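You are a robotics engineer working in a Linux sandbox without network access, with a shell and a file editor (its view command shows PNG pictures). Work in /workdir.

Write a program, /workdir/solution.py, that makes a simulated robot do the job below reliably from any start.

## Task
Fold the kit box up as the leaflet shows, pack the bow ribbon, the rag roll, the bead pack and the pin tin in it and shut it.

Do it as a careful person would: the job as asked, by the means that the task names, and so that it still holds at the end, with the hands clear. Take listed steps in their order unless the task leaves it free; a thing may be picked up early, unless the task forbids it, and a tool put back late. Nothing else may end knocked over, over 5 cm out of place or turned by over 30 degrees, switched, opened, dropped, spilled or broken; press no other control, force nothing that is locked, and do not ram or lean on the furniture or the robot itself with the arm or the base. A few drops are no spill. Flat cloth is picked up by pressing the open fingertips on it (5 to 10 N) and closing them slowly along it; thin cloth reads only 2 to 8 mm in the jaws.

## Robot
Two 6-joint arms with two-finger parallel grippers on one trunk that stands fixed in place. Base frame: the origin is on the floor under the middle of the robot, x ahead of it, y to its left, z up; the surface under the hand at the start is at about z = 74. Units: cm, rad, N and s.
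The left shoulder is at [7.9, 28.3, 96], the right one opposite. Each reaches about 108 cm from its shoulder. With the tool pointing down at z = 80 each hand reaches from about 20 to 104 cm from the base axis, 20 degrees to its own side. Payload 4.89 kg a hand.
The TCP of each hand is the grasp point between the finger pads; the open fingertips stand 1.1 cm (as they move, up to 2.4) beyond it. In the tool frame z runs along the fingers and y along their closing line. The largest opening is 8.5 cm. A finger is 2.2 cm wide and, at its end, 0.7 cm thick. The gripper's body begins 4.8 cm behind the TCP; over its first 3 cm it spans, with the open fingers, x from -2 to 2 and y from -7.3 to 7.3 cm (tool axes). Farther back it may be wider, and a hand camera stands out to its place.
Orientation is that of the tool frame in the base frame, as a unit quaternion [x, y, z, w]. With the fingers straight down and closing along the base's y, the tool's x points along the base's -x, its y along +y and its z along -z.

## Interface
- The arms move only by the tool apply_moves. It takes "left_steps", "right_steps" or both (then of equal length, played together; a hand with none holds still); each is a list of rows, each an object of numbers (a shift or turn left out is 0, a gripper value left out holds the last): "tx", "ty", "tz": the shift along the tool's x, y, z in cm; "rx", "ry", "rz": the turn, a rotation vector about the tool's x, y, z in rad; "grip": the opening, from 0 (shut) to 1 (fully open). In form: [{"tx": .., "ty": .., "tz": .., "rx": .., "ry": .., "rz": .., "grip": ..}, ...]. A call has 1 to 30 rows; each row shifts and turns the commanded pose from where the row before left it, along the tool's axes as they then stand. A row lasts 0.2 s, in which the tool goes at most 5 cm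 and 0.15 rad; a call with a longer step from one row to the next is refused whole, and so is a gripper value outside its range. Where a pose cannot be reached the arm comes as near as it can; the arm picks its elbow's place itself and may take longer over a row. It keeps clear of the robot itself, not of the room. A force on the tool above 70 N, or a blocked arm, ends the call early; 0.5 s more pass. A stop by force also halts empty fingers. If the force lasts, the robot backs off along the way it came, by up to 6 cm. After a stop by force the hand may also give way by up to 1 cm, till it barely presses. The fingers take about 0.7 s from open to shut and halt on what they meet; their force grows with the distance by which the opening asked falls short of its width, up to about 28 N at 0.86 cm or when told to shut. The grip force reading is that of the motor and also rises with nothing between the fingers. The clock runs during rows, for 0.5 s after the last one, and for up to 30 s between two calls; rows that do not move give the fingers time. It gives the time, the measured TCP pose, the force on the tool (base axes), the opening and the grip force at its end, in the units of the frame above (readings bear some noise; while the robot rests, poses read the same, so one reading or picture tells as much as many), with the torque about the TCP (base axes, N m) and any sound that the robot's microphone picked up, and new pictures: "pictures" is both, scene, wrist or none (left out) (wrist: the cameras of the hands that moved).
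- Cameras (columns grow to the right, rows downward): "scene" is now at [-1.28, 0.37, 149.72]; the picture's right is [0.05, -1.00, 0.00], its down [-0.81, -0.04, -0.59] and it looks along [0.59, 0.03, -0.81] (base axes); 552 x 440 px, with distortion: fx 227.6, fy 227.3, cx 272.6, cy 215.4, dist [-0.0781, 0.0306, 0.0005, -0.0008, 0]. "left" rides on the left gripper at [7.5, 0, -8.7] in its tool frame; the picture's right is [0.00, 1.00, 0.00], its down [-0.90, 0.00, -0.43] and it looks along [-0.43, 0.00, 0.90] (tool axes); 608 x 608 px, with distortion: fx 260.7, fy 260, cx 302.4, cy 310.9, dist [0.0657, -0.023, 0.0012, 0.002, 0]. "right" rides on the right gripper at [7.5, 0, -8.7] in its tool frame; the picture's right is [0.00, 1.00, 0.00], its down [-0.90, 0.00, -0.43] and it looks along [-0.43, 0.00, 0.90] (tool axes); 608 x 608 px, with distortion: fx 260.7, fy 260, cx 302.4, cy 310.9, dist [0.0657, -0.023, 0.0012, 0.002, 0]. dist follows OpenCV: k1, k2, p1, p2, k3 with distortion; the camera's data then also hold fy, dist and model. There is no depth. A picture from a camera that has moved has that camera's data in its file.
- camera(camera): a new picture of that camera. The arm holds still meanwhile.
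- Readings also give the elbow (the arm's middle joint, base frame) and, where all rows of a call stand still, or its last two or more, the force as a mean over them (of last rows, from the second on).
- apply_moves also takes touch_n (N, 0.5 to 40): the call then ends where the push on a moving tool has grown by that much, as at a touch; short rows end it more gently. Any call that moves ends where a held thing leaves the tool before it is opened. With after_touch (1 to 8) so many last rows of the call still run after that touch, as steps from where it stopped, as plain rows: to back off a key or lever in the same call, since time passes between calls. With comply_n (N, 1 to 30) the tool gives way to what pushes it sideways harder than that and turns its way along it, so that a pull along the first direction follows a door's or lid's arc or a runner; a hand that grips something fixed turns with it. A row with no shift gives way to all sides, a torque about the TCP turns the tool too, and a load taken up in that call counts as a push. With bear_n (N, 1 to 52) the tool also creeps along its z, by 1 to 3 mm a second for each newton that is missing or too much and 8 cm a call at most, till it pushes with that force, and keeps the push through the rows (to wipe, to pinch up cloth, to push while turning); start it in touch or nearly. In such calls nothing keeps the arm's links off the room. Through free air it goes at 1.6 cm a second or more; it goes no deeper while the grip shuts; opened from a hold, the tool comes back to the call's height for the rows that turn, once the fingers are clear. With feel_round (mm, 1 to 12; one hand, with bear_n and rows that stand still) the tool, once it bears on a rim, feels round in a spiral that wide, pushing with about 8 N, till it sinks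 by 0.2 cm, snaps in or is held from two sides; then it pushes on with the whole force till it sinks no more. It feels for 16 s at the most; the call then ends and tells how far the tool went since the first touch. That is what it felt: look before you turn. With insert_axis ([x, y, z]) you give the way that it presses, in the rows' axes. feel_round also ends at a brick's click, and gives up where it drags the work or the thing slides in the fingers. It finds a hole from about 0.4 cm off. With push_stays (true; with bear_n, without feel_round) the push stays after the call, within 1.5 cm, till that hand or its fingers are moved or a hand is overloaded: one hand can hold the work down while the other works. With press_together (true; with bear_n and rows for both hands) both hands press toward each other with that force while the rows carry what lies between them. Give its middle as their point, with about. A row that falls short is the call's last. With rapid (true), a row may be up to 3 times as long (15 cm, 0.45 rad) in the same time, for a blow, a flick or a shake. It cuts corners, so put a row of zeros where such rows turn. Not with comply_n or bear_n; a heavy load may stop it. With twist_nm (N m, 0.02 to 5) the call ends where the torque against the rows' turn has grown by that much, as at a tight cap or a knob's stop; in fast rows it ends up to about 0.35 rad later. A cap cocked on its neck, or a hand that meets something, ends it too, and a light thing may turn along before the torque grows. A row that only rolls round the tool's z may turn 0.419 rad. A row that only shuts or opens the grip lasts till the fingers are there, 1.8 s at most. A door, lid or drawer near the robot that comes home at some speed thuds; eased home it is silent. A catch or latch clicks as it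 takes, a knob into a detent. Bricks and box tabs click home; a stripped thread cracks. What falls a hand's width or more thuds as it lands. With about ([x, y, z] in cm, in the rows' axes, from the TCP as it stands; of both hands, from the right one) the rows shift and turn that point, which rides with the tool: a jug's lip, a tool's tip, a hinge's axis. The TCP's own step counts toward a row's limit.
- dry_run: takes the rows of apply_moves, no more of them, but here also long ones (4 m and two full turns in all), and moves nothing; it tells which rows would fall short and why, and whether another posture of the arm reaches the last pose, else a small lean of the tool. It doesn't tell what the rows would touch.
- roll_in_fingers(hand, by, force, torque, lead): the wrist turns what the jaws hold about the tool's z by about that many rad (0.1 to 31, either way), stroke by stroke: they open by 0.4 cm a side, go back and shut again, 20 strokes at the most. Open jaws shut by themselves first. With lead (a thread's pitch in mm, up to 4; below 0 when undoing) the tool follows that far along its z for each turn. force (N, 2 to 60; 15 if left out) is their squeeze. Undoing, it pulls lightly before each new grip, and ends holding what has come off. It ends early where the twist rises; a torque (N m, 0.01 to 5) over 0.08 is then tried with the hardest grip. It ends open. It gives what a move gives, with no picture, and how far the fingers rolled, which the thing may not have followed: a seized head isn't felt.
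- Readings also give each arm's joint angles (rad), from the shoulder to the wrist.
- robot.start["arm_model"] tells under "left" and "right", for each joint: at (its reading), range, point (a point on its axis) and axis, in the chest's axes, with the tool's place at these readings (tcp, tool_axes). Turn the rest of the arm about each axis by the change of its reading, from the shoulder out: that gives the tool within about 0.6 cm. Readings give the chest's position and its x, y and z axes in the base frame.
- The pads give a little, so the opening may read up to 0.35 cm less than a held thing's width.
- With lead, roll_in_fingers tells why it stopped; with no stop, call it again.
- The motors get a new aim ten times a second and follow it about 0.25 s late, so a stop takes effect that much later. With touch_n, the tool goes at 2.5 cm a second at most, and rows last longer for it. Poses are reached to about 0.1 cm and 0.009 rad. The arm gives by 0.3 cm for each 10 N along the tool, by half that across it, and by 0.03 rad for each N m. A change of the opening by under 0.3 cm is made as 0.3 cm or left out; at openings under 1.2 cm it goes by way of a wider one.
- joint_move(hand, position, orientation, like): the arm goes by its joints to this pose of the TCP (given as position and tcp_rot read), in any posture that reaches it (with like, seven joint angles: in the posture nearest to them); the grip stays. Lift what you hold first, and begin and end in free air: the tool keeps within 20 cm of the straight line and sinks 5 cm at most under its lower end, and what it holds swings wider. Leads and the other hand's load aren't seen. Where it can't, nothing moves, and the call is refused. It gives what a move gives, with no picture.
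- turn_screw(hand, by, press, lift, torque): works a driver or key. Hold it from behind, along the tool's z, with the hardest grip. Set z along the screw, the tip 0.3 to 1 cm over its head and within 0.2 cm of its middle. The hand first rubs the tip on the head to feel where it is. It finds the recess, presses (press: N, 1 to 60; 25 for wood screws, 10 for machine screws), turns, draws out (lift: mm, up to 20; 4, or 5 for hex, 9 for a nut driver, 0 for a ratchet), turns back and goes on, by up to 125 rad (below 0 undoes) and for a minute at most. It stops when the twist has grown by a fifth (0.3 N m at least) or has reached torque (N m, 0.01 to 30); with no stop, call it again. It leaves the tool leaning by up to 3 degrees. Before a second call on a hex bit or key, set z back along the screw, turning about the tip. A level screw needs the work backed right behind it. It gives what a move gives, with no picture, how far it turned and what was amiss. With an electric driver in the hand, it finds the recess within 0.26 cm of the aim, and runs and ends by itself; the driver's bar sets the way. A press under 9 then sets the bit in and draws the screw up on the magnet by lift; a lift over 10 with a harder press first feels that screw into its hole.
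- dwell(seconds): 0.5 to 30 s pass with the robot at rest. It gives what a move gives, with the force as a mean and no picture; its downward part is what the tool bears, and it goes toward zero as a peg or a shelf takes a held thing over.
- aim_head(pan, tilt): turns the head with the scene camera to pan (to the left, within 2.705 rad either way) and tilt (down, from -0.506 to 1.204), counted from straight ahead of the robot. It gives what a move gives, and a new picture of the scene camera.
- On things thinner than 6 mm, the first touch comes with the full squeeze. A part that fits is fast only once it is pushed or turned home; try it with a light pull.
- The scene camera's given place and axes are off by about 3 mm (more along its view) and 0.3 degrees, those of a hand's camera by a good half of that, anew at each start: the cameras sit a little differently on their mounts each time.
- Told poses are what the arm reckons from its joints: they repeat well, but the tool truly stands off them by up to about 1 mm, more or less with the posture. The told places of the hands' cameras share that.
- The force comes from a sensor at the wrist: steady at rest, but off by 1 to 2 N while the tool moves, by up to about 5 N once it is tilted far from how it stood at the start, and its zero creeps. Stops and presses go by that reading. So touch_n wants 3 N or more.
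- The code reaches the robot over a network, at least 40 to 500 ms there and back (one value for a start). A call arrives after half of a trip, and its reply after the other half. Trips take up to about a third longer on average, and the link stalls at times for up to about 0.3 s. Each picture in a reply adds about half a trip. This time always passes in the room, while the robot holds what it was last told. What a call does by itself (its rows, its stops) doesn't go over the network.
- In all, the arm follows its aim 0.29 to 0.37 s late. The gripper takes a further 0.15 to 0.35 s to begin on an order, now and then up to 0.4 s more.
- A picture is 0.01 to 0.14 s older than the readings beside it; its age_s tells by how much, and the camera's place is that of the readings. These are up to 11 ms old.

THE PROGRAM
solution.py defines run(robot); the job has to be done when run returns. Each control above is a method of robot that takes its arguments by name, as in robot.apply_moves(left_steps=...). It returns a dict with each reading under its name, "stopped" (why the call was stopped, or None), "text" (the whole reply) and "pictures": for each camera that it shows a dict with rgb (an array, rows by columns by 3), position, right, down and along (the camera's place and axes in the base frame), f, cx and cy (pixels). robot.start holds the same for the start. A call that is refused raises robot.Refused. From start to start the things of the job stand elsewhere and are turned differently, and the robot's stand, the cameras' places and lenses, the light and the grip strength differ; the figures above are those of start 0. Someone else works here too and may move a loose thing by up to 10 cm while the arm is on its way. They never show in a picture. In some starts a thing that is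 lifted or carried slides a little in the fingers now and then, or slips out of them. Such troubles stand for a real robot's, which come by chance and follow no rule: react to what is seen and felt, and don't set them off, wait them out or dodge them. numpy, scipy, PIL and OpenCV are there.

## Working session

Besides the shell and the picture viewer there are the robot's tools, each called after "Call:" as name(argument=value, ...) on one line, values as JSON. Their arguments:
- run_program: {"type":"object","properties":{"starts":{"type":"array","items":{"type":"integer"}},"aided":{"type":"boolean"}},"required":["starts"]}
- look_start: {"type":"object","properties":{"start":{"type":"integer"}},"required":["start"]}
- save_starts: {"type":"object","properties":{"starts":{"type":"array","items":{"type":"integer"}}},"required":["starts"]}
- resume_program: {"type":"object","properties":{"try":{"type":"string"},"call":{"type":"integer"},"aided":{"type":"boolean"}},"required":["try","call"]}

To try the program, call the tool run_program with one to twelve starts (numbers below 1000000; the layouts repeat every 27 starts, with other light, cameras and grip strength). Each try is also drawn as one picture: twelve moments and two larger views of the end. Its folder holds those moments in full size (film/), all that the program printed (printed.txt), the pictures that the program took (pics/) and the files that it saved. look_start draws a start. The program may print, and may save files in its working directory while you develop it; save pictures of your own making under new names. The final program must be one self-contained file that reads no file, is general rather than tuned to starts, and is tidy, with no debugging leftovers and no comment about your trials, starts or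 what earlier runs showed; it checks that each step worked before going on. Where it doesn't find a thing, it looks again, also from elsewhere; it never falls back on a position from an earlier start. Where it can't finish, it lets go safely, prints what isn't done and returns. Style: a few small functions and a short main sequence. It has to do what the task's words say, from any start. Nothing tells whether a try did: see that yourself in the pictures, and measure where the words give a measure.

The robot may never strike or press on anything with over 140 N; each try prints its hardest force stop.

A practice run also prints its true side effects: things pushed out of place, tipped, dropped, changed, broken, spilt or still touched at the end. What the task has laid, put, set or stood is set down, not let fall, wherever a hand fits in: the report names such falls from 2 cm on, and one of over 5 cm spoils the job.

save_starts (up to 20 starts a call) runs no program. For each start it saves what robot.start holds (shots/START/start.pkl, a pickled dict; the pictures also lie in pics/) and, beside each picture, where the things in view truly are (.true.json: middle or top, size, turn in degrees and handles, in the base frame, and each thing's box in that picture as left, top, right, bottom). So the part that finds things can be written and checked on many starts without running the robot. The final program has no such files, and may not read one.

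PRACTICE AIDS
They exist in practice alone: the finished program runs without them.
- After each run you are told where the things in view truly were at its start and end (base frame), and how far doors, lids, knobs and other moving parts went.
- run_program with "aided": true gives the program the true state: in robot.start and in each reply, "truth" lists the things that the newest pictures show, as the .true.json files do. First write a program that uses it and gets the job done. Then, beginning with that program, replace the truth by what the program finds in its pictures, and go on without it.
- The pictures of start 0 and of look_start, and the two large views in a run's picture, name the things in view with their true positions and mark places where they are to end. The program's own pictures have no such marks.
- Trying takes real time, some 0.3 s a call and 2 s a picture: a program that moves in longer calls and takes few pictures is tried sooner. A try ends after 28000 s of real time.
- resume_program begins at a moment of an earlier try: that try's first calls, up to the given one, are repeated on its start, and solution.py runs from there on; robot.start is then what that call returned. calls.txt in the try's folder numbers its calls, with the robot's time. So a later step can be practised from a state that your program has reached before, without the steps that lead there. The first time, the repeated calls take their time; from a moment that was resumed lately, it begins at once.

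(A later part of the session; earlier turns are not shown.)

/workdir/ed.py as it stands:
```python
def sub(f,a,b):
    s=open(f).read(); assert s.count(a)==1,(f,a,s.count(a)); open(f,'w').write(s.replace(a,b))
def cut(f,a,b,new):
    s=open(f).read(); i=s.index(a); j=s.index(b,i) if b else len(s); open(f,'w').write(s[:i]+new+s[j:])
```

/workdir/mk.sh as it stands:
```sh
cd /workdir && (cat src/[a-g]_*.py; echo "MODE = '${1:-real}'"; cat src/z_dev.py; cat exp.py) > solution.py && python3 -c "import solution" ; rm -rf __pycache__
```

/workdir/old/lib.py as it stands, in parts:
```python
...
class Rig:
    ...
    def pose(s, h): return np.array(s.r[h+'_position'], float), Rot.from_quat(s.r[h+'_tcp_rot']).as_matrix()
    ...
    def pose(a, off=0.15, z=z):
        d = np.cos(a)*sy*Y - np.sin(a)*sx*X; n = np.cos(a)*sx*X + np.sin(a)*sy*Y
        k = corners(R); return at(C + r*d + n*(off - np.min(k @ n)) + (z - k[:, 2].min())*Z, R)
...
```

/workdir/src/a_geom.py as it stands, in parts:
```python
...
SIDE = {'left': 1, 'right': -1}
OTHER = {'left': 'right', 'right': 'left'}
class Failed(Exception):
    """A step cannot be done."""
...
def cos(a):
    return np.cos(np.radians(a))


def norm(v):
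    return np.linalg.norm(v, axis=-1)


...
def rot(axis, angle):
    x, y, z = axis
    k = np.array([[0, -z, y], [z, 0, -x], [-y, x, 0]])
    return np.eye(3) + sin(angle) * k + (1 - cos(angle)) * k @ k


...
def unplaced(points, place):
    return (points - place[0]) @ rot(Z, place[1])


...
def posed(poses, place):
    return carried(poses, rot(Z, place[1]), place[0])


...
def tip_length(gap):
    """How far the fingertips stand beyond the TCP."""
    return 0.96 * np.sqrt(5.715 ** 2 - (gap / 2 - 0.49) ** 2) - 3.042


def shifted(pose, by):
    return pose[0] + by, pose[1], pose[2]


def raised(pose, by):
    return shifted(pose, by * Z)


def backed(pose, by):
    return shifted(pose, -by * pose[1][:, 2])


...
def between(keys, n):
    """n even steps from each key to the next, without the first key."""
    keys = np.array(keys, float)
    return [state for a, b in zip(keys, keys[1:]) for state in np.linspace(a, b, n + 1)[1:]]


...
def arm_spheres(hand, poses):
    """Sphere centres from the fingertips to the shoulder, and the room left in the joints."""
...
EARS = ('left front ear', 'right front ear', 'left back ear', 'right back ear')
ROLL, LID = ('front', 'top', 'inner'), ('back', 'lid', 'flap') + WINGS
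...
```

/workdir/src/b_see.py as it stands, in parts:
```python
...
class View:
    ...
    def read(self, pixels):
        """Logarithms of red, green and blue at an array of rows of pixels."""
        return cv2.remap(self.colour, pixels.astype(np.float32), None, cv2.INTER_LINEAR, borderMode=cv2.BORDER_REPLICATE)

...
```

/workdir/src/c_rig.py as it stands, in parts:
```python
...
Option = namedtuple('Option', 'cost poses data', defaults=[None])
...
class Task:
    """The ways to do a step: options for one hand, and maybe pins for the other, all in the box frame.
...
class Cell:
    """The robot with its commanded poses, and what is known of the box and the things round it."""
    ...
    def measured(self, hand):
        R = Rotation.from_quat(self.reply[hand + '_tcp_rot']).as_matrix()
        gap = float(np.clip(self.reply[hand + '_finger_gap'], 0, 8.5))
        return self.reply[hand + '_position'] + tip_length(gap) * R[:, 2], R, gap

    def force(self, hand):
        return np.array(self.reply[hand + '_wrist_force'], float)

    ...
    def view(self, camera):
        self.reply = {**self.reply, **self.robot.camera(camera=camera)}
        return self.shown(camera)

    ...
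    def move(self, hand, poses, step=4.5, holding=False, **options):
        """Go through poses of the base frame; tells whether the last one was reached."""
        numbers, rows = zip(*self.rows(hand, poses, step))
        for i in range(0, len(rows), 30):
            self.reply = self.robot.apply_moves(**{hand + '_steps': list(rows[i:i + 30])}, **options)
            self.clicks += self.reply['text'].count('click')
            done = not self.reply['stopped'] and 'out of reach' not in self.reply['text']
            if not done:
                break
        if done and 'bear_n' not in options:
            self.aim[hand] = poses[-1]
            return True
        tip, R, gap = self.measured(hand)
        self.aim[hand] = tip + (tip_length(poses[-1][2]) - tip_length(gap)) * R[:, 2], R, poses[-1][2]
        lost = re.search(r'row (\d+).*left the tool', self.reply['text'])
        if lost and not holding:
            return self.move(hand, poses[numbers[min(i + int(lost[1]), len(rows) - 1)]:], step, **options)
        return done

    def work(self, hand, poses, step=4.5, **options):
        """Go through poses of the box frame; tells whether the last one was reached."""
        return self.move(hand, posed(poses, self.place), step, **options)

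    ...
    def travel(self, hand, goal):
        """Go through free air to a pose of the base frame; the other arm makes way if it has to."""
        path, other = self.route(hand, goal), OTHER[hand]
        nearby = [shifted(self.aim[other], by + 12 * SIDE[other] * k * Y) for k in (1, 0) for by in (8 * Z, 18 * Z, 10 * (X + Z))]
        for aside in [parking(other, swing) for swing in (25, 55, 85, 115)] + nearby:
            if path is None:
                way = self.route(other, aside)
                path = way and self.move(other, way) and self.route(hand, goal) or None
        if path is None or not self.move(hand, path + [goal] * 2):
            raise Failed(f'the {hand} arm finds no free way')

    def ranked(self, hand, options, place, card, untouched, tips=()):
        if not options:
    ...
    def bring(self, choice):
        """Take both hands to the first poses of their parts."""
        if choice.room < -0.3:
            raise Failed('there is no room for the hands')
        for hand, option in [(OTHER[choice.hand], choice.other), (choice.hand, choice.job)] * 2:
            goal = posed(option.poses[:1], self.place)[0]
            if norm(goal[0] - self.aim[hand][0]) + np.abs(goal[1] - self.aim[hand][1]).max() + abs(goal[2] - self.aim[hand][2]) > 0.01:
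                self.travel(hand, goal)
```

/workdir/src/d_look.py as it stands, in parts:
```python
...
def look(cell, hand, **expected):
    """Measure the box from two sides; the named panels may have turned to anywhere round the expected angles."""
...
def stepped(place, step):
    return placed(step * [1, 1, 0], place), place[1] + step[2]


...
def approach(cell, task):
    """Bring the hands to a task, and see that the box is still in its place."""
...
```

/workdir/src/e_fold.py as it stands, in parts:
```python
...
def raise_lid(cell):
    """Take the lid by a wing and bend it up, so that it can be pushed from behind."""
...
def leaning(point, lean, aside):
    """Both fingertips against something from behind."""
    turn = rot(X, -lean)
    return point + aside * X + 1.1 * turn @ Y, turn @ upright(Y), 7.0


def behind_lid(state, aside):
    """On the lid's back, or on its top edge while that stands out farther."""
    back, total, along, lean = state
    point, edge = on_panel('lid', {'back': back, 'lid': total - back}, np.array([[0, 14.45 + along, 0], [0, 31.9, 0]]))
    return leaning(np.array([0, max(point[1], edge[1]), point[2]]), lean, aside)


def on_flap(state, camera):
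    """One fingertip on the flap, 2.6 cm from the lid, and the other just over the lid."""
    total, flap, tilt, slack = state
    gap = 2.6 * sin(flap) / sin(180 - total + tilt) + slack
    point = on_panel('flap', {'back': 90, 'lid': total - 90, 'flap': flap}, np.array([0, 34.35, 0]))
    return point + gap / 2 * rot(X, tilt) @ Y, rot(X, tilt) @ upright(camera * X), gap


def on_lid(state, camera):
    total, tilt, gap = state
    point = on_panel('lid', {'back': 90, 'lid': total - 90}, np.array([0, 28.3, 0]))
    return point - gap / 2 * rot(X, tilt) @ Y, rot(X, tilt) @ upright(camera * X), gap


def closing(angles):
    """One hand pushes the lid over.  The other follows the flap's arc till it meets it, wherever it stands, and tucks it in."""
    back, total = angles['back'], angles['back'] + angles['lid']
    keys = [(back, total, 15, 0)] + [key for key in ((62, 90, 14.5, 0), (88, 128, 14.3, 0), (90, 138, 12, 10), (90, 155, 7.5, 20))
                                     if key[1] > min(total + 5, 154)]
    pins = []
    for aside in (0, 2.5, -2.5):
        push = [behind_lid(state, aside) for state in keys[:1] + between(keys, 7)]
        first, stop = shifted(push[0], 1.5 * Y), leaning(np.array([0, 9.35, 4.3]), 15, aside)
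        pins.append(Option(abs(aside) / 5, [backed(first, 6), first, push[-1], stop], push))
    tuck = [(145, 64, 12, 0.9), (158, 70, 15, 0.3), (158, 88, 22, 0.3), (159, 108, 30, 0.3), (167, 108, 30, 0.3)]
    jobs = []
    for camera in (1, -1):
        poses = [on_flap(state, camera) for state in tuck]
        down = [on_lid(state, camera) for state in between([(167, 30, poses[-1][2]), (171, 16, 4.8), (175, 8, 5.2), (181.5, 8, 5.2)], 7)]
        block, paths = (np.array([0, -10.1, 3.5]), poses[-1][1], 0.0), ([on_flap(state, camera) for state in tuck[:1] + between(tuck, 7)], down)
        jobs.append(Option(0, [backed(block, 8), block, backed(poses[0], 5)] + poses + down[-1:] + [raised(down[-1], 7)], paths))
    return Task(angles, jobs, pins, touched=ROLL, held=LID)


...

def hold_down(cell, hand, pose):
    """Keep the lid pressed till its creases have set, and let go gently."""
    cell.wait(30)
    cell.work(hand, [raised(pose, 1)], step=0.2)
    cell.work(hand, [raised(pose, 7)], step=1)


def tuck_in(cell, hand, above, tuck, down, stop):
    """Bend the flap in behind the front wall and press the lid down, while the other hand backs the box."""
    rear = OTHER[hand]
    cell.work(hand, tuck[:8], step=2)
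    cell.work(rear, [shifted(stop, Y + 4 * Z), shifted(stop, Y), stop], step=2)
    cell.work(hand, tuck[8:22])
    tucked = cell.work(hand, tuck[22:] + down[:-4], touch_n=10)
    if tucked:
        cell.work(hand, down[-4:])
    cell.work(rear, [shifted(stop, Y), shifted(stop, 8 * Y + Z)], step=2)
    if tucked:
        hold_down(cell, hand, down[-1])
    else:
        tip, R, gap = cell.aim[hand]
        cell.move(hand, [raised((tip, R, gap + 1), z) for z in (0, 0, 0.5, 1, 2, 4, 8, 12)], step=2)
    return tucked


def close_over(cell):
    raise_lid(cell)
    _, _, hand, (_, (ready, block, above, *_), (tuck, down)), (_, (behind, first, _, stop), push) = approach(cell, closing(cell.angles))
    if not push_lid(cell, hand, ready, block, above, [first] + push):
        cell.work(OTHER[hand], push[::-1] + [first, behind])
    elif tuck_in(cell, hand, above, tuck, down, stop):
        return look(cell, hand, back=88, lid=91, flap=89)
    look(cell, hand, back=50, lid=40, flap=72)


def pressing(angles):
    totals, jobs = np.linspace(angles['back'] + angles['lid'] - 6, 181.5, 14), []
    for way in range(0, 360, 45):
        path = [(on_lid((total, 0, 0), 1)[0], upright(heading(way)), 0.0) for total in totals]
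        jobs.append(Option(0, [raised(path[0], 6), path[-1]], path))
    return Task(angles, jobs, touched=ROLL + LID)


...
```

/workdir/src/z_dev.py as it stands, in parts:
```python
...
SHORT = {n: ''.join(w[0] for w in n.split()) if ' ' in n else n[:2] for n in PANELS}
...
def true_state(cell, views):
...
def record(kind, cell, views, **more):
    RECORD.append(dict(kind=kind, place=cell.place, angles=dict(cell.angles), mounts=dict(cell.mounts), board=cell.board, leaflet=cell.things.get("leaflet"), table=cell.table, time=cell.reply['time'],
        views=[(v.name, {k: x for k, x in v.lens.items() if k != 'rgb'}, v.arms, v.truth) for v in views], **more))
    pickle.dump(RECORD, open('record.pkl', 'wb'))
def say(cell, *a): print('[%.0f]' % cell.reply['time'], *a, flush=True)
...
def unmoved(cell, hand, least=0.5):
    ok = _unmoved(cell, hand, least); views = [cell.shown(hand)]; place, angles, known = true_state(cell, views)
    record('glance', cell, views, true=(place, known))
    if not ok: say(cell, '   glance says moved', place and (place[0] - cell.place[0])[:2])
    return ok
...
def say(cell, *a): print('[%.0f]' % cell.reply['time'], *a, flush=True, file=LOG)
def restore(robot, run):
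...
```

Call:
resume_program(try="096_start59", call=555, aided=true)

```text
start 59: the program ran to its end; ended at 1908 s after 17 calls; force stops 0; side effects: kit back is still touched; kit lid is still touched; picture: runs/098_start59/film.png
truly, at the start (base frame, cm): kit box middle [34.8, -53.3, 74.1], turned -171.0 degrees; bow ribbon middle [26.6, -23.5, 76.1], turned -87.0 degrees; kit box inside top [34.8, -53.5, 74.3], turned -171.0 degrees; rag roll middle [35.1, -23.0, 76.2], turned -87.0 degrees; bead pack middle [43.3, -22.5, 76.1], turned -87.0 degrees; pin tin middle [51.6, -22.0, 76.0], turned -87.0 degrees; kit box left side middle [47.4, -51.3, 74.1], turned to 0.0 degrees (shut 90.0, open 0.0); kit box back wall middle [36.7, -65.0, 74.1], turned to -0.0 degrees (shut 90.0, open 0.0); kit box left back ear middle [49.3, -62.9, 74.1], turned to 0.0 degrees (shut 90.0, open 0.0); kit box front wall middle [32.9, -41.7, 74.1], turned to -0.0 degrees (shut 90.0, open 0.0); kit box left front ear middle [45.6, -39.7, 74.1], turned to -0.0 degrees (shut 90.0, open 0.0); kit box wall top middle [32.4, -38.7, 74.1], turned to -0.0 degrees (shut 90.0, open 0.0); kit box right side middle [22.1, -55.4, 74.1], turned to 0.0 degrees (shut 90.0, open 0.0); kit box inner wall middle [32.0, -35.8, 74.1], turned to -0.0 degrees (shut 90.0, open 0.0); kit box right back ear middle [24.0, -67.0, 74.1], turned to 0.0 degrees (shut 90.0, open 0.0); kit box right front ear middle [20.3, -43.8, 74.1], turned to -0.0 degrees (shut 90.0, open 0.0)
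truly, at the end (base frame, cm): kit box middle [46.5, -46.8, 74.1], turned -180.0 degrees; kit box wall top middle [46.4, -38.0, 79.5], turned to 89.2 degrees (shut 90.0, open 0.0); kit box back wall middle [46.6, -56.0, 76.8], turned to 88.9 degrees (shut 90.0, open 0.0); kit box lid flap middle [46.4, -38.7, 77.9], turned to 90.8 degrees (shut 90.0, open 0.0); kit box inner wall middle [46.4, -38.3, 76.9], turned to 90.0 degrees (shut 90.0, open 0.0); kit box front wall middle [46.4, -37.6, 76.8], turned to 89.5 degrees (shut 90.0, open 0.0); kit box lid middle [46.5, -47.4, 79.8], turned to 88.7 degrees (shut 90.0, open 0.0); kit box right front ear middle [39.2, -38.0, 76.8], turned to 89.6 degrees (shut 90.0, open 0.0); kit box right lid wing middle [37.0, -47.1, 77.8], turned to 95.2 degrees (shut 90.0, open 0.0); kit box right side middle [36.3, -46.9, 76.8], turned to 89.7 degrees (shut 90.0, open 0.0); kit box left side middle [56.7, -46.7, 76.8], turned to 89.3 degrees (shut 90.0, open 0.0); goods board middle [39.1, -22.7, 74.4], turned -87.0 degrees; box leaflet middle [73.6, -53.7, 87.3], turned -100.0 degrees
truly, parts that move: kit box left side turns from 90 (shut) to 0 (open) degrees: 0 at the start, 0 to 89.4 on the way, 89.3 at the end; kit box back wall turns from 90 (shut) to 0 (open) degrees: -0 at the start, -0 to 90.5 on the way, 88.9 at the end; kit box left back ear turns from 90 (shut) to 0 (open) degrees: 0 at the start, 0 to 92.5 on the way, 92.5 at the end; kit box front wall turns from 90 (shut) to 0 (open) degrees: -0 at the start, -0 to 89.5 on the way, 89.5 at the end; kit box left front ear turns from 90 (shut) to 0 (open) degrees: -0 at the start, -0 to 89.6 on the way, 89.6 at the end; kit box wall top turns from 90 (shut) to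 0 (open) degrees: -0 at the start, -0 to 89.3 on the way, 89.2 at the end; kit box right side turns from 90 (shut) to 0 (open) degrees: 0 at the start, 0 to 89.7 on the way, 89.7 at the end; kit box inner wall turns from 90 (shut) to 0 (open) degrees: -0 at the start, -0 to 90 on the way, 90 at the end
```

```bash
cd /workdir; cat runs/098_start59/log.txt | cut -c1-260
```

```text
[1880] close_over left room 1.5 cost 0.0
[1882]    ! force left push_lid 1389 [1.4 1.4 0.7] gap 0.0
[1888]    ! force right push_lid 1390 [-0.2  0.3  0.3] gap 7.0
[1889]    ! force left push_lid 1391 [0.7 2.3 0. ] gap 0.0
[1891]    ! force right push_lid 1392 [ 0.6 -1.8  1. ] gap 7.0
[1892]    ! force left push_lid 1393 [0.3 1.4 0.6] gap 4.1
[1896]    ! force left tuck_in 1768 [1.2 2.  1.7] gap 4.5
[1898]    ! force right tuck_in 1769 [ 0.5  0.6 -1.6] gap 7.0
[1902]    ! force left tuck_in 1770 [ 1.6 -0.7  1.6] gap 3.5
[1902] f108 {'ba': 90, 'li': 69, 'fl': 103, 'lw': 95, 'lbe': 92, 'rw': 95} box [-0.   0.1] tip [ 0.1 -5.8 10. ] F [ 1.6 -0.7  1.6] [ 0.7  2.4 -1.6]
[1908]    ! force left tuck_in 1771 [0.9 1.5 2.2] gap 5.2
[1908] down {'ba': 89, 'li': 89, 'fl': 91, 'lw': 95, 'lbe': 92, 'rw': 95} box [-0.1 -0.1] tip [-0.  -7.2  5.8] F [0.9 1.5 2.2] [ 0.8  1.  -1.1]
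```

```bash
cd /workdir; python3 - <<'E'
import pickle,numpy as np
np.set_printoptions(precision=2,suppress=True,linewidth=200)
for run,t0,t1 in (('096_start59',1870,1890),('097_start59',1800,1990),('098_start59',1800,1955)):
    print(run)
    for r in pickle.load(open(f'runs/{run}/record.pkl','rb')):
        if t0<=r['time']<=t1 and 'true' in r:
            v=r['views'][0]
            print(' %.0f'%r['time'],r['kind'],r['place'][0][:2],'%.2f'%r['place'][1],'true',r['true'][0][0][:2],'%.2f'%r['true'][0][1],np.array(v[1]['position']),np.array(v[1]['along'])*100,'L',v[2][0],'R',v[2][len(v[2])//2])
E
```

```text
096_start59
 1877 glance [ 46.43 -47.16] -179.34 true [ 46.49 -47.15] -179.41 [ 38.7  -27.61  94.91] [ 43.39 -45.02 -78.04] L [ 46.2  -32.39  86.11] R [ 42.95 -71.69  97.79]
 1889 glance [ 46.43 -46.86] -179.34 true [ 46.51 -47.01] -179.20 [ 38.81 -38.44 105.13] [ 42.91 -19.23 -88.25] L [ 46.24 -38.27  95.  ] R [ 42.66 -51.16  83.43]
097_start59
 1880 glance [ 46.5  -47.15] -179.39 true [ 46.49 -47.14] -179.40 [ 38.84 -27.44  94.  ] [ 43.48 -44.87 -78.08] L [ 46.34 -32.27  85.18] R [ 42.96 -71.66  97.79]
 1892 glance [ 46.5  -46.85] -179.39 true [ 46.5  -46.99] -179.96 [ 38.9  -38.39 104.16] [ 42.85 -18.65 -88.41] L [ 46.3  -38.17  94.09] R [ 42.78 -50.94  83.49]
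098_start59
 1880 glance [ 46.43 -47.16] -179.34 true [ 46.49 -47.15] -179.41 [ 38.7  -27.46  94.  ] [ 43.48 -44.88 -78.07] L [ 46.2  -32.27  85.17] R [ 42.93 -71.64  97.8 ]
 1892 glance [ 46.43 -46.86] -179.34 true [ 46.47 -47.  ] -179.74 [ 38.79 -38.49 104.16] [ 42.82 -18.42 -88.47] L [ 46.28 -38.25  94.07] R [ 42.7  -50.99  83.51]
```

```bash
cd /workdir; python3 - <<'E'
import pickle,numpy as np,glob,re,sys
sys.argv=['-c']
exec(''.join(open(f).read() for f in sorted(glob.glob('src/[a-g]_*.py'))))
np.set_printoptions(precision=2,suppress=True,linewidth=200)
for d in sorted(glob.glob('runs/096_*')):
    log=open(d+'/log.txt').read()
    m=re.search(r'\[(\d+)\] close_over (\w+)',log); t=float(m[1]); hand=m[2]
    r=[r for r in pickle.load(open(d+'/record.pkl','rb')) if abs(r['time']-t)<1 and r['kind']=='glance'][0]
    arms=r['views'][0][2]; n=len(arms)//2; got=dict(left=arms[:n],right=arms[n:])
    task=closing(r['angles']); out=[]
    for h,opts in ((hand,task.jobs),(OTHER[hand],task.pins)):
        best=min((arm_spheres(h,posed(o.poses[:1],r['place']))[0][0][:2].mean(0)-got[h][:2].mean(0) for o in opts),key=norm)
        out.append((h,-best@rot(Z,r['place'][1])))
    print(d,*out, 'stops:',len(re.findall('! left.*(stopped|ended|left the)',log)),len(re.findall('! right.*(stopped|ended|left the)',log)))
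E
grep -n "   ! " runs/096_start59/log.txt | head -20 | cut -c1-300; cat src/f_pack.py
```

```text
runs/096_start54 ('left', array([-0.03,  0.08, -0.02])) ('right', array([ 0.04,  0.06, -0.01])) stops: 5 0
runs/096_start56 ('left', array([ 0.09, -0.08,  0.01])) ('right', array([ 0.23, -0.19,  0.54])) stops: 3 1
runs/096_start59 ('left', array([0.06, 0.14, 0.88])) ('right', array([-0.05, -0.03,  0.06])) stops: 1 8
runs/096_start61 ('left', array([-0.22, -0.05, -1.3 ])) ('right', array([-0.08, -0.04,  0.04])) stops: 1 8
runs/096_start62 ('left', array([-0.04, -0.13, -0.16])) ('right', array([ 0.2 , -0.05,  0.09])) stops: 0 4
runs/096_start64 ('left', array([ 0.1 , -0.01, -0.05])) ('right', array([ 0.07, -0.01,  0.01])) stops: 5 0
runs/096_start65 ('left', array([ 0.42, -0.15, -1.01])) ('right', array([-0.16, -0.22,  0.17])) stops: 0 3
runs/096_start66 ('left', array([0.03, 0.01, 0.02])) ('right', array([0.2 , 0.13, 0.47])) stops: 6 0
runs/096_start73 ('left', array([ 0.03, -0.2 , -1.45])) ('right', array([-0.06, -0.21,  0.06])) stops: 1 1
runs/096_start77 ('left', array([-0.1 , -0.14, -1.33])) ('right', array([-0.11, -0.06,  0.08])) stops: 1 4
runs/096_start78 ('left', array([ 0.39,  0.02, -0.13])) ('right', array([-0.13,  0.01, -0.07])) stops: 0 4
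runs/096_start80 ('left', array([ 0.17, -0.01, -0.92])) ('right', array([ 0.04, -0.07, -0.02])) stops: 0 4
48:[1025]    ! right lock_in 1284 heard: click, click [-0.  -1.5 -0.6]
91:[1679]    ! right transfer 1562 stopped in row 1 (right hand): the force on the tool changed by as much as was asked; the commanded pose now lies on the row's line, as far along as the tool got [-1.2 -0.9  0.7]
95:[1712]    ! right transfer 1562 stopped in row 1 (right hand): the force on the tool changed by as much as was asked; the commanded pose now lies on the row's line, as far along as the tool got [-0.6 -0.7 -0.6]
99:[1735]    ! right transfer 1562 stopped in row 1 (right hand): the force on the tool changed by as much as was asked; the commanded pose now lies on the row's line, as far along as the tool got [-0.1 -0.4  0.3]
103:[1759]    ! right transfer 1562 stopped in row 1 (right hand): the force on the tool changed by as much as was asked; the commanded pose now lies on the row's line, as far along as the tool got [ 0.1 -0.5  0.8]
114:[1878]    ! force left push_lid 1389 [1.  1.4 2.6] gap 0.0
115:[1884]    ! force right push_lid 1390 [0.5 0.2 0.4] gap 7.0
116:[1885]    ! force left push_lid 1391 [ 0.7  1.8 -0.1] gap 0.0
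117:[1887]    ! force right push_lid 1392 [ 1.5 -0.4  1.7] gap 7.0
118:[1889]    ! force left push_lid 1393 [1.1 1.4 0.8] gap 4.1
119:[1892]    ! force left tuck_in 1409 [0.8 1.5 1.6] gap 4.5
120:[1894]    ! force right tuck_in 1410 [ 0.9  0.5 -0.6] gap 7.0
121:[1898]    ! force left tuck_in 1411 [1.1 0.7 1.6] gap 3.5
122:[1904]    ! force left tuck_in 1412 [0.8 0.9 2.7] gap 5.2
123:[1905]    ! force left tuck_in 1414 [1.5 0.9 6.1] gap 5.2
124:[1907]    ! force right tuck_in 1415 [ 1.1 -0.4 -1. ] gap 7.0
127:[1986]    ! force left push_lid 1389 [0.9 1.5 0.2] gap 0.0
128:[1990]    ! right push_lid 1390 stopped in row 16 (right hand): the force on the tool passed its limit at 76 N (the readings are from after the stop); the commanded pose is now the measured one [0.5 3.2 7.9]
129:[1992]    ! force left push_lid 1391 [1.  1.4 0.2] gap 0.0
130:[1994]    ! force right push_lid 1392 [1.3 1.4 2.9] gap 6.9


# ---------------------------------------------------------------- packing

SLOTS = [np.array([x, y, 0.3]) for y in (3.8, -3.5) for x in (3.6, -3.6)]
NUDGES = sorted(np.array(list(itertools.product(*[np.linspace(-1.4, 1.4, 5)] * 2, [0]))), key=norm)
HOLD = rectangle(-9.1, 9.1, -7.3, 8.9)


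def packed(cell, name):
    """Whether a good was seen in the box, clear of where the flap and the wings go in."""
    return name in cell.goods and depth_inside(HOLD, unplaced(placed(good_outline(name), cell.goods[name]), cell.place)).min() > 0


def avoid_goods(cell, but=None):
    cell.avoid(goods=np.concatenate([NOTHING] + [good_points(name, place) for name, place in cell.goods.items() if name != but]))


def note_goods(cell, view, near):
    """Note the goods that a picture shows round a point; a faint match counts only where no other good is known."""
    for name, (score, (point, yaw)) in sorted(find_goods(view, near, cell.table).items(), key=lambda item: -item[1][0]):
        vacant = all(norm((point - at)[:2]) > 3.5 for other, (at, _) in cell.goods.items() if other != name)
        if score > (0.5 if name == 'rag roll' and name not in cell.goods and vacant else 0.65):
            boxed = depth_inside(PANELS['base'].outline, unplaced(point, cell.place)) > 0
            under = 0.3 if boxed else 0.9 if depth_inside(BOARD, unplaced(point, cell.board)) > -4 else 0
            cell.goods[name] = point + under * Z, yaw
    avoid_goods(cell)


def seek(cell, hand, names, *first):
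    """Look for goods from above: at the given points, the board, the box and all round them."""
    middle = (cell.board[0] + cell.place[0]) / 2
    around = [middle + far * heading(way) for far in (20, 40) for way in range(0, 360, 60)]
    for spot in [*first, cell.board[0], cell.place[0], middle] + [spot for spot in around if depth_inside(cell.table, spot) > 0]:
        if all(name in cell.goods for name in names):
            return
        try:
            note_goods(cell, view_from(cell, hand, unplaced(spot, cell.place) * [1, 1, 0] + 3 * Z, 0, 32, (8, 25, 40)), spot)
        except Failed:
            continue
    lost = [name for name in names if name not in cell.goods]
    if lost:
        raise Failed(f'the {lost[0]} is not to be seen')


def clear_of_others(cell, name, points):
    """Whether points of the box frame lie outside all the other goods."""
    points = placed(points, cell.place)
    return all(depth_inside(placed(good_outline(other), at), points).max() < 0 for other, at in cell.goods.items() if other != name)


def grasps(cell, name, place, turn, play):
    """Options for the jaws round a good at a place of the box frame, if they fit in there."""
    width = GOODS[name][1 - turn // 90 % 2]
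    half = (width + play) / 2 + 0.9
    if not clear_of_others(cell, name, placed(sheet(rectangle(-1.4, 1.4, -half, half)), (place[0], place[1] + turn))):
        return []
    axes = {lean: upright(heading(place[1] + turn)) @ rot(Y, lean) for lean in (0, 20, -20, 35, -35)}
    poses = {lean: (place[0] + (1.6 + abs(sin(lean))) * Z + 1.2 * R[:, 2], R, width + play) for lean, R in axes.items()}
    return [Option(abs(lean) / 40, [raised(pose, 7.8), pose], (lean, width)) for lean, pose in poses.items()]


def takes(cell, name):
    point, yaw = cell.goods[name]
    turns = range(0, 360, 90 if name == 'bead pack' else 30)
    return [option for turn in turns for option in grasps(cell, name, (unplaced(point, cell.place), yaw - cell.place[1]), turn, 2)]


def puts(cell, name):
    """Options as near as may be to the good's own slot in the box, or to another."""
    yaw, options = 90 * (GOODS[name][0] == GOODS[name][1]), []
    for (owner, slot), turn in itertools.product(zip(GOODS, SLOTS), (0, 90, 180, 270)):
        for nudge in NUDGES:
            rim = placed(1.13 * sheet(good_outline(name)), (slot + nudge, yaw))
            found = depth_inside(HOLD, rim).min() > 0 and clear_of_others(cell, name, rim) and grasps(cell, name, (slot + nudge, yaw), turn, 0.9)
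            if found:
                options += [option._replace(cost=option.cost + norm(nudge) / 4 + 1.5 * (owner != name)) for option in found]
                break
    return options


def putting(cell, name):
    """The task of setting a good into the box, for the hands and grasps that can also take it."""
    card, options = standing(card_points(cell.angles)), takes(cell, name)
    able = {hand: {rated.option.data for rated in cell.ranked(hand, options, cell.place, card, card) if rated.room > 0.3} for hand in SIDE}
    hands = [hand for hand in SIDE if len(able[hand]) >= max(map(len, able.values())) / 2]
    common = set.intersection(*(able[hand] for hand in hands)) or able[hands[0]]
    return Task(cell.angles, [put for put in puts(cell, name) if put.data in common and put.cost < 1.5], hands=hands)


def carrying(cell, name):
    pairs = itertools.product(takes(cell, name), puts(cell, name))
    jobs = [Option(take.cost + put.cost, take.poses + put.poses, take.data[1]) for take, put in pairs if take.data == put.data]
    return Task(cell.angles, jobs)


def transfer(cell, hand, take, path, put, width):
    """Grip a good, carry it along a path, and lower it till it touches, wherever that path has ended."""
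    def holding():
        return abs(cell.reply[hand + '_finger_gap'] - width) < 0.6
    cell.move(hand, [gaping(take, width - 1.5)] * 6)
    if holding():
        cell.move(hand, [gaping(pose, width - 1.5) for pose in path + [raised(put, 2.5)] * 2], step=2.5, holding=True)
    if holding():
        cell.move(hand, [raised(cell.aim[hand], put[0][2] - 0.2 - cell.aim[hand][0][2])], touch_n=5, holding=True)


def carry(cell, name):
    """Set a good into the box, if a last look shows it where it was; gives the hand and where the good should now be."""
    avoid_goods(cell, but=name)
    choice = cell.choose(carrying(cell, name), cell.place)
    cell.bring(choice)
    hand, (_, poses, width), (point, yaw) = choice.hand, choice.job, cell.goods.pop(name)
    over, take, above, put = posed(poses, cell.place)
    path = cell.route(hand, above, load=2.5)
    note_goods(cell, cell.view(hand), point)
    now, turn = cell.goods.get(name, (NOTHING[0], 0))
    if path and norm(now - point) < 1.3 and abs(sin(turn - yaw)) < 0.15:
        del cell.goods[name]
        take = shifted(take, now - point)
        if cell.move(hand, [shifted(over, now - point), take], touch_n=8):
            transfer(cell, hand, take, [over] + path, put, width)
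        free = gaping(cell.aim[hand], width + 0.9)
        cell.move(hand, [free] * 5 + [raised(free, max(0, TABLE + 9 - free[0][2]))], step=2.5)
        point = free[0]
        note_goods(cell, cell.view(hand), point)
    return hand, point


def pack(cell):
    """Carry the goods into the box, till one look shows all of them there."""
    hand, spots = 'left', ()
    for _ in range(3):
        cell.goods.clear()
        seek(cell, hand, GOODS, *spots)
        loose = [name for name in GOODS if not packed(cell, name)]
        if not loose:
            cell.goods.clear()
            return avoid_goods(cell)
        make_room(cell, *(putting(cell, name) for name in loose))
        for name in [name for name in loose for _ in range(5)]:
            if not packed(cell, name):
                hand, spot = carry(cell, name)
                seek(cell, hand, [name], spot)
        look(cell, hand)
        spots = cell.place[0],
    raise Failed('the goods do not stay in the box')
```

```bash
cd /workdir; cp -r src src_bak_096; cat ed.py; python3 - <<'E'
from ed import *
f='src/c_rig.py'
sub(f,'''    def force(self, hand):''','''    def resume(self, hand, gap):
        """Go on from the measured pose; the rows are relative, so small misses would add up."""
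        tip, R, now = self.measured(hand)
        self.aim[hand] = tip + (tip_length(gap) - tip_length(now)) * R[:, 2], R, gap

    def force(self, hand):''')
sub(f,'''        tip, R, gap = self.measured(hand)
        self.aim[hand] = tip + (tip_length(poses[-1][2]) - tip_length(gap)) * R[:, 2], R, poses[-1][2]
''','''        self.resume(hand, poses[-1][2])
''')
sub(f,'''            raise Failed(f'the {hand} arm finds no free way')
''','''            raise Failed(f'the {hand} arm finds no free way')
        self.resume(hand, goal[2])
''')
sub(f,'''+ np.abs(goal[1] - self.aim[hand][1]).max() + abs(goal[2] - self.aim[hand][2]) > 0.01:''','''+ 20 * np.abs(goal[1] - self.aim[hand][1]).max() + abs(goal[2] - self.aim[hand][2]) > 0.8:''')
f='src/e_fold.py'
cut(f,'def closing(angles):','def hold_down','''def lid_pushes(angles, aside):
    """Poses that push the lid over and poses that then lead to its hinge; a well bent lid is pushed at the hinge itself."""
    back, total, stop = angles['back'], angles['back'] + angles['lid'], leaning(np.array([0, 9.35, 4.3]), 15, aside)
    if angles['lid'] > 47:
        return [shifted(stop, t * (5.3 * cos(back) * Y - 0.7 * Z)) for t in np.linspace(1, 0, 8)] + [stop] * 7, [stop]
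    keys = [(back, total, 15, 0)] + [key for key in ((62, 90, 14.5, 0), (88, 128, 14.3, 0), (90, 138, 12, 10), (90, 155, 7.5, 20))
                                     if key[1] > total + 5]
    return [behind_lid(state, aside) for state in keys[:1] + between(keys, 7)], [shifted(stop, Y + 4 * Z), shifted(stop, Y), stop]


def closing(angles):
    """One hand pushes the lid over.  The other follows the flap's arc till it meets it, wherever it stands, and tucks it in."""
    pins, jobs, start = [], [], 134 if angles['lid'] > 47 else 145
    for aside in (0, 2.5, -2.5):
        push, backing = lid_pushes(angles, aside)
        first = shifted(push[0], 1.5 * Y)
        pins.append(Option(abs(aside) / 5, [backed(first, 6), first, push[-1], backing[-1]], ([first] + push, backing)))
    tuck = [(start, min(angles['flap'] - 6, 64), start - 133, 0.9), (158, 70, 15, 0.3), (158, 93, 22, 0.3), (159, 118, 30, 0.3), (168, 118, 30, 0.3)]
    for camera in (1, -1):
        poses = [on_flap(state, camera) for state in tuck]
        down = [on_lid(state, camera) for state in between([(168, 30, poses[-1][2]), (171, 16, 4.8), (175, 8, 5.2), (181.5, 8, 5.2)], 7)]
        block, paths = (np.array([0, -10.1, 3.5]), poses[-1][1], 0.0), ([on_flap(state, camera) for state in tuck[:1] + between(tuck, 7)], down)
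        over = [raised(backed(block, 8), 8), backed(poses[0], 5)]
        jobs.append(Option(0, [backed(block, 8), block] + over + poses + down[-1:] + [raised(down[-1], 7)], paths))
    return Task(angles, jobs, pins, touched=ROLL, held=LID)


def push_lid(cell, hand, ready, block, over, push):
    """Push the lid over from behind, while a fingertip at the front wall keeps the box from sliding off."""
    rear = OTHER[hand]
    moves = (hand, [block]), (rear, push[:-7]), (hand, [ready]), (rear, push[-7:]), (hand, over)
    if all(cell.work(who, poses, touch_n=15) for who, poses in moves):
        cell.place = stepped(cell.place, -0.3 * Y)
        cell.angles.update(back=88, lid=cell.angles['lid'] if cell.angles['lid'] > 47 else 65)
        if unmoved(cell, hand, 0.3):
            return True
    reached = np.argmin([norm(pose[0] - cell.aim[rear][0]) for pose in posed(push, cell.place)])
    cell.move(hand, [backed(cell.aim[hand], 6)])
    cell.work(rear, push[reached::-1] + [backed(push[0], 6)])
    return False


''')
cut(f,'def tuck_in(','    cell.work(hand, tuck[8:22])','''def tuck_in(cell, hand, tuck, down, backing):
    """Bend the flap in behind the front wall and press the lid down, while the other hand backs the box."""
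    rear, stop = OTHER[hand], backing[-1]
    cell.work(hand, tuck[:8], step=2)
    cell.work(rear, backing, step=2)
''')
cut(f,'def close_over','def pressing','''def close_over(cell):
    raise_lid(cell)
    _, _, hand, (_, (ready, block, *over), (tuck, down)), (_, _, (push, backing)) = approach(cell, closing(cell.angles))
    if push_lid(cell, hand, ready, block, over[:2], push) and tuck_in(cell, hand, tuck, down, backing):
        return look(cell, hand, back=88, lid=91, flap=89)
    look(cell, hand, back=50, lid=40, flap=72)


''')
E
cat > exp.py <<'E'

def peek(cell, hand, tag):
    out = {}
    for h in SIDE:
        v = cell.view(h); out.update(v.truth)
    v.truth = out
    place, angles, known = true_state(cell, [v])
    say(cell, tag, {SHORT[n]: round(a) for n, a in known.items() if n in LID + EARS[2:]}, 'box', place and unplaced(place[0], cell.place)[:2], 'tip', unplaced(cell.measured(hand)[0], cell.place), 'F', cell.force(hand) @ rot(Z, cell.place[1]), cell.force(OTHER[hand]) @ rot(Z, cell.place[1]))
_tuck_in, N = tuck_in, []
def tuck_in(cell, hand, tuck, down, backing):
    rear, stop = OTHER[hand], backing[-1]
    N.append(1)
    if len(N) == 1:   # spoil it: press the lid down with the flap outside
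        cam = int(round(tuck[0][1][0, 0]))
        path = [on_lid((t, 0, 0), cam) for t in np.linspace(145, 179, 12)]
        cell.work(hand, [raised(path[0], 3)] * 5 + path[:6], step=2); cell.work(rear, backing, step=2); cell.work(hand, path[6:], step=2); peek(cell, hand, 'spoilt')
        cell.work(rear, [shifted(stop, Y), shifted(stop, 8 * Y + Z)], step=2)
        hold_down(cell, hand, path[-1]); cell.work(hand, [raised(path[-1], 16)])
        return False
    peek(cell, hand, 'pushed')
    cell.work(hand, tuck[:8], step=2); peek(cell, hand, 'met')
    cell.work(rear, backing, step=2)
    cell.work(hand, tuck[8:22]); peek(cell, hand, 'f118')
    cell.work(hand, tuck[22:], touch_n=10); peek(cell, hand, 't168')
    tucked = cell.work(hand, down[:-4], touch_n=10); peek(cell, hand, 'down')
    if not tucked: raise SystemExit
    cell.work(hand, down[-4:]); cell.work(rear, [shifted(stop, Y), shifted(stop, 8 * Y + Z)], step=2)
    hold_down(cell, hand, down[-1]); peek(cell, hand, 'end')
    raise SystemExit
_resume = Cell.resume
def resume(self, hand, gap):
    old = self.aim[hand]; _resume(self, hand, gap)
    if sys._getframe(1).f_code.co_name == 'travel': say(self, '  sync', hand, 10 * (self.aim[hand][0] - old[0]), 'mrad %.0f' % (1000 * np.abs(self.aim[hand][1] - old[1]).max()))
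Cell.resume = resume
def run(robot):
    cell = restore(robot, '096_start59')
    last = [r for r in pickle.load(open('/workdir/runs/096_start59/record.pkl', 'rb')) if r['time'] <= robot.start['time'] + 0.5][-1]
    cell.place, cell.angles = last['place'], last['angles']
    try: close_over(cell); close_over(cell)
    except SystemExit: pass
E
sh mk.sh real
```

```text
def sub(f,a,b):
    s=open(f).read(); assert s.count(a)==1,(f,a,s.count(a)); open(f,'w').write(s.replace(a,b))
def cut(f,a,b,new):
    s=open(f).read(); i=s.index(a); j=s.index(b,i) if b else len(s); open(f,'w').write(s[:i]+new+s[j:])
```

Call:
resume_program(try="096_start59", call=555, aided=true)

```text
start 59: the program ran to its end; ended at 2074 s after 55 calls; force stops 0; side effects: none; picture: runs/099_start59/film.png
truly, at the start (base frame, cm): kit box middle [34.8, -53.3, 74.1], turned -171.0 degrees; bow ribbon middle [26.6, -23.5, 76.1], turned -87.0 degrees; kit box inside top [34.8, -53.5, 74.3], turned -171.0 degrees; rag roll middle [35.1, -23.0, 76.2], turned -87.0 degrees; bead pack middle [43.3, -22.5, 76.1], turned -87.0 degrees; pin tin middle [51.6, -22.0, 76.0], turned -87.0 degrees; kit box left side middle [47.4, -51.3, 74.1], turned to 0.0 degrees (shut 90.0, open 0.0); kit box back wall middle [36.7, -65.0, 74.1], turned to -0.0 degrees (shut 90.0, open 0.0); kit box left back ear middle [49.3, -62.9, 74.1], turned to 0.0 degrees (shut 90.0, open 0.0); kit box front wall middle [32.9, -41.7, 74.1], turned to -0.0 degrees (shut 90.0, open 0.0); kit box left front ear middle [45.6, -39.7, 74.1], turned to -0.0 degrees (shut 90.0, open 0.0); kit box wall top middle [32.4, -38.7, 74.1], turned to -0.0 degrees (shut 90.0, open 0.0); kit box right side middle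 [22.1, -55.4, 74.1], turned to 0.0 degrees (shut 90.0, open 0.0); kit box inner wall middle [32.0, -35.8, 74.1], turned to -0.0 degrees (shut 90.0, open 0.0); kit box right back ear middle [24.0, -67.0, 74.1], turned to 0.0 degrees (shut 90.0, open 0.0); kit box right front ear middle [20.3, -43.8, 74.1], turned to -0.0 degrees (shut 90.0, open 0.0)
truly, at the end (base frame, cm): kit box middle [46.6, -46.3, 74.1], turned -180.0 degrees; kit box wall top middle [46.5, -37.5, 79.5], turned to 89.2 degrees (shut 90.0, open 0.0); kit box back wall middle [46.6, -55.6, 76.8], turned to 88.0 degrees (shut 90.0, open 0.0); kit box lid flap middle [46.5, -38.3, 76.9], turned to 86.8 degrees (shut 90.0, open 0.0); kit box inner wall middle [46.5, -37.8, 76.9], turned to 90.0 degrees (shut 90.0, open 0.0); kit box front wall middle [46.5, -37.1, 76.8], turned to 89.5 degrees (shut 90.0, open 0.0); kit box lid middle [46.6, -47.0, 79.3], turned to 93.0 degrees (shut 90.0, open 0.0); kit box right back ear middle [39.4, -55.1, 76.8], turned to 92.2 degrees (shut 90.0, open 0.0); kit box right front ear middle [39.3, -37.5, 76.8], turned to 89.6 degrees (shut 90.0, open 0.0); kit box right lid wing middle [37.0, -46.7, 77.2], turned to 95.1 degrees (shut 90.0, open 0.0); kit box right side middle [36.4, -46.4, 76.8], turned to 89.6 degrees (shut 90.0, open 0.0); kit box left side middle [56.7, -46.2, 76.8], turned to 89.5 degrees (shut 90.0, open 0.0); goods board middle [39.1, -22.7, 74.4], turned -87.0 degrees; box leaflet middle [73.6, -53.7, 87.3], turned -100.0 degrees
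truly, parts that move: kit box left side turns from 90 (shut) to 0 (open) degrees: 0 at the start, 0 to 89.5 on the way, 89.5 at the end; kit box back wall turns from 90 (shut) to 0 (open) degrees: -0 at the start, -0 to 90.5 on the way, 88 at the end; kit box left back ear turns from 90 (shut) to 0 (open) degrees: 0 at the start, 0 to 92.5 on the way, 92.2 at the end; kit box front wall turns from 90 (shut) to 0 (open) degrees: -0 at the start, -0 to 89.5 on the way, 89.5 at the end; kit box left front ear turns from 90 (shut) to 0 (open) degrees: -0 at the start, -0 to 89.6 on the way, 89.6 at the end; kit box wall top turns from 90 (shut) to 0 (open) degrees: -0 at the start, -0 to 89.3 on the way, 89.2 at the end; kit box right side turns from 90 (shut) to 0 (open) degrees: 0 at the start, 0 to 89.7 on the way, 89.6 at the end; kit box inner wall turns from 90 (shut) to 0 (open) degrees: -0 at the start, -0 to 90 on the way, 90 at the end
```

```bash
cd /workdir; cat runs/099_start59/log.txt | cut -c1-260
```

```text
[1878]   sync left [-0.8  0.1 -0.5] mrad 7
[1878] close_over left room 1.6 cost 0.0
[1913]    ! left tuck_in 1786 left hand out of reach, approached as far as the arm can: row 2 (row 2: joint 3 at its end (1 is at the shoulder); short by 1.9 cm and 0.07 rad) [0.8 1.7 1.2]
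[1916]    ! force right tuck_in 1786 [ 2.5  4.6 23.9] gap 7.2
[1917]    ! left tuck_in 1786 left hand out of reach, approached as far as the arm can: row 2 (row 2: joint 3 at its end (1 is at the shoulder); short by 1.8 cm and 0.035 rad) [0.8 1.7 0.8]
[1917] spoilt {'ba': 85, 'li': 37, 'fl': 72, 'lw': 95, 'lbe': 92, 'rw': 95} box [-0.2 -0. ] tip [ 0.1 -4.9 16.5] F [0.8 1.7 0.8] [ 2.4  4.1 24.4]
[1920]    ! force right tuck_in 1787 [-0.  -0.5 -1.1] gap 6.9
[1963]    ! left hold_down 1418 left hand out of reach, approached as far as the arm can: row 1 (row 1: joint 3 at its end (1 is at the shoulder); short by 1.0 cm and 0.0 rad) [0.5 1.5 1.3]
[1964]    ! left tuck_in 1788 left hand out of reach, approached as far as the arm can: row 1 (row 1: joint 3 at its end (1 is at the shoulder); short by 2.5 cm and 0.017 rad) [0.5 1.5 0.8]
[1967]   sync left [-0.5 -1.1  0.3] mrad 5
[1973]   sync left [ 0.1 -0.2 -0.3] mrad 5
[1973]        ba=47 li=35 fl=68 moved -0.2 -0.2 -0.3 s 0.76 || fl:68/72
[1984]   sync right [-0.4  0.1  0.2] mrad 3
[1989]   sync left [ 0.5  0.4 -0.6] mrad 3
[1989] close_over left room 1.6 cost 0.0
[2019] pushed {'ba': 90, 'li': 64, 'fl': 71, 'lw': 95, 'lbe': 92, 'rw': 95} box [-0.   0.4] tip [-0.  -6.1 19.6] F [0.9 1.6 0.8] [ 0.5 -0.7  0. ]
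[2022]    ! force left tuck_in 1791 [1.1 1.8 1.7] gap 4.3
[2022] met {'ba': 90, 'li': 67, 'fl': 71, 'lw': 95, 'lbe': 92, 'rw': 95} box [-0.   0.4] tip [ 0.  -6.6 10.7] F [1.1 1.8 1.7] [ 0.8 -0.3 -1.3]
[2025]    ! force right tuck_in 1792 [ 0.2  0.3 -0.3] gap 6.9
[2028]    ! force left tuck_in 1793 [ 1.5 -1.4  1.5] gap 3.3
[2028] f118 {'ba': 89, 'li': 70, 'fl': 111, 'lw': 95, 'lbe': 92, 'rw': 95} box [-0.   0.1] tip [ 0.  -5.5  9.9] F [ 1.5 -1.4  1.5] [ 0.6  2.6 -0.7]
[2031]    ! force left tuck_in 1794 [ 1.6 -1.4  1.5] gap 3.6
[2031] t168 {'ba': 89, 'li': 79, 'fl': 112, 'lw': 95, 'lbe': 92, 'rw': 95} box [-0.   0.1] tip [-0.  -5.7  7.5] F [ 1.6 -1.4  1.5] [ 0.4  3.2 -1. ]
[2035]    ! force left tuck_in 1795 [0.7 1.3 1.6] gap 5.2
[2035] down {'ba': 88, 'li': 89, 'fl': 90, 'lw': 95, 'lbe': 92, 'rw': 95} box [ 0.  -0.1] tip [-0.  -7.2  5.8] F [0.7 1.3 1.6] [ 0.   1.1 -0.9]
[2037]    ! force left tuck_in 1797 [1.  1.5 2.6] gap 5.2
[2039]    ! force right tuck_in 1797 [ 0.4 -0.1 -0.7] gap 6.9
[2074] end {'ba': 88, 'li': 93, 'fl': 87, 'lbe': 92, 'rw': 95, 'rbe': 92} box [ 0.  -0.1] tip [-0.  -7.3 11.9] F [0.6 1.3 0.6] [ 0.3 -0.2 -0.7]
```

```bash
cd /workdir; python3 - <<'E'
from ed import *
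sub('exp.py','on_lid((t, 0, 0), cam)','on_lid((t, 22, 0), cam)')
sub('exp.py',"cell.work(hand, [raised(path[-1], 16)])","cell.work(hand, [shifted(path[-1], 12 * Z - 10 * Y)])")
E
sh mk.sh real
```

```text
(no output)
```

Call:
resume_program(try="096_start59", call=555, aided=true)

```text
start 59: the program ran to its end; ended at 2133 s after 68 calls; force stops 0; side effects: none; picture: runs/100_start59/film.png
truly, at the start (base frame, cm): kit box middle [34.8, -53.3, 74.1], turned -171.0 degrees; bow ribbon middle [26.6, -23.5, 76.1], turned -87.0 degrees; kit box inside top [34.8, -53.5, 74.3], turned -171.0 degrees; rag roll middle [35.1, -23.0, 76.2], turned -87.0 degrees; bead pack middle [43.3, -22.5, 76.1], turned -87.0 degrees; pin tin middle [51.6, -22.0, 76.0], turned -87.0 degrees; kit box left side middle [47.4, -51.3, 74.1], turned to 0.0 degrees (shut 90.0, open 0.0); kit box back wall middle [36.7, -65.0, 74.1], turned to -0.0 degrees (shut 90.0, open 0.0); kit box left back ear middle [49.3, -62.9, 74.1], turned to 0.0 degrees (shut 90.0, open 0.0); kit box front wall middle [32.9, -41.7, 74.1], turned to -0.0 degrees (shut 90.0, open 0.0); kit box left front ear middle [45.6, -39.7, 74.1], turned to -0.0 degrees (shut 90.0, open 0.0); kit box wall top middle [32.4, -38.7, 74.1], turned to -0.0 degrees (shut 90.0, open 0.0); kit box right side middle [22.1, -55.4, 74.1], turned to 0.0 degrees (shut 90.0, open 0.0); kit box inner wall middle [32.0, -35.8, 74.1], turned to -0.0 degrees (shut 90.0, open 0.0); kit box right back ear middle [24.0, -67.0, 74.1], turned to 0.0 degrees (shut 90.0, open 0.0); kit box right front ear middle [20.3, -43.8, 74.1], turned to -0.0 degrees (shut 90.0, open 0.0)
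truly, at the end (base frame, cm): kit box middle [44.3, -38.7, 74.1], turned -174.0 degrees; bow ribbon middle [41.2, -43.1, 75.5], turned -20.0 degrees; kit box inside top [44.4, -38.9, 74.3], turned -174.0 degrees; rag roll middle [48.4, -42.1, 75.6], turned -20.0 degrees; bead pack middle [40.3, -35.5, 75.5], turned -84.0 degrees; pin tin middle [47.5, -34.7, 75.4], turned -20.0 degrees; kit box wall top middle [43.3, -29.9, 79.5], turned to 89.1 degrees (shut 90.0, open 0.0); kit box back wall middle [45.6, -49.5, 76.2], turned to 50.5 degrees (shut 90.0, open 0.0); kit box lid middle [45.6, -49.5, 86.7], turned to 50.5 degrees (shut 90.0, open 0.0); kit box inner wall middle [43.4, -30.3, 76.9], turned to 90.1 degrees (shut 90.0, open 0.0); kit box front wall middle [43.3, -29.6, 76.8], turned to 89.5 degrees (shut 90.0, open 0.0); kit box left back ear middle [52.5, -46.7, 76.8], turned to 90.3 degrees (shut 90.0, open 0.0); kit box right back ear middle [38.1, -48.3, 76.8], turned to 90.4 degrees (shut 90.0, open 0.0); kit box right front ear middle [36.2, -30.8, 76.8], turned to 89.6 degrees (shut 90.0, open 0.0); kit box left lid wing middle [54.8, -46.4, 86.7], turned to 94.7 degrees (shut 90.0, open 0.0); kit box right lid wing middle [35.8, -48.5, 86.7], turned to 94.7 degrees (shut 90.0, open 0.0)
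truly, parts that move: kit box left side turns from 90 (shut) to 0 (open) degrees: 0 at the start, 0 to 89.6 on the way, 89.6 at the end; kit box back wall turns from 90 (shut) to 0 (open) degrees: -0 at the start, -0 to 90.5 on the way, 50.5 at the end; kit box left back ear turns from 90 (shut) to 0 (open) degrees: 0 at the start, 0 to 92.5 on the way, 90.3 at the end; kit box front wall turns from 90 (shut) to 0 (open) degrees: -0 at the start, -0 to 90.5 on the way, 89.5 at the end; kit box left front ear turns from 90 (shut) to 0 (open) degrees: -0 at the start, -0 to 89.6 on the way, 89.6 at the end; kit box wall top turns from 90 (shut) to 0 (open) degrees: -0 at the start, -0 to 89.3 on the way, 89.1 at the end; kit box right side turns from 90 (shut) to 0 (open) degrees: 0 at the start, 0 to 89.7 on the way, 89.5 at the end; kit box inner wall turns from 90 (shut) to 0 (open) degrees: -0 at the start, -0 to 90.1 on the way, 90.1 at the end
```

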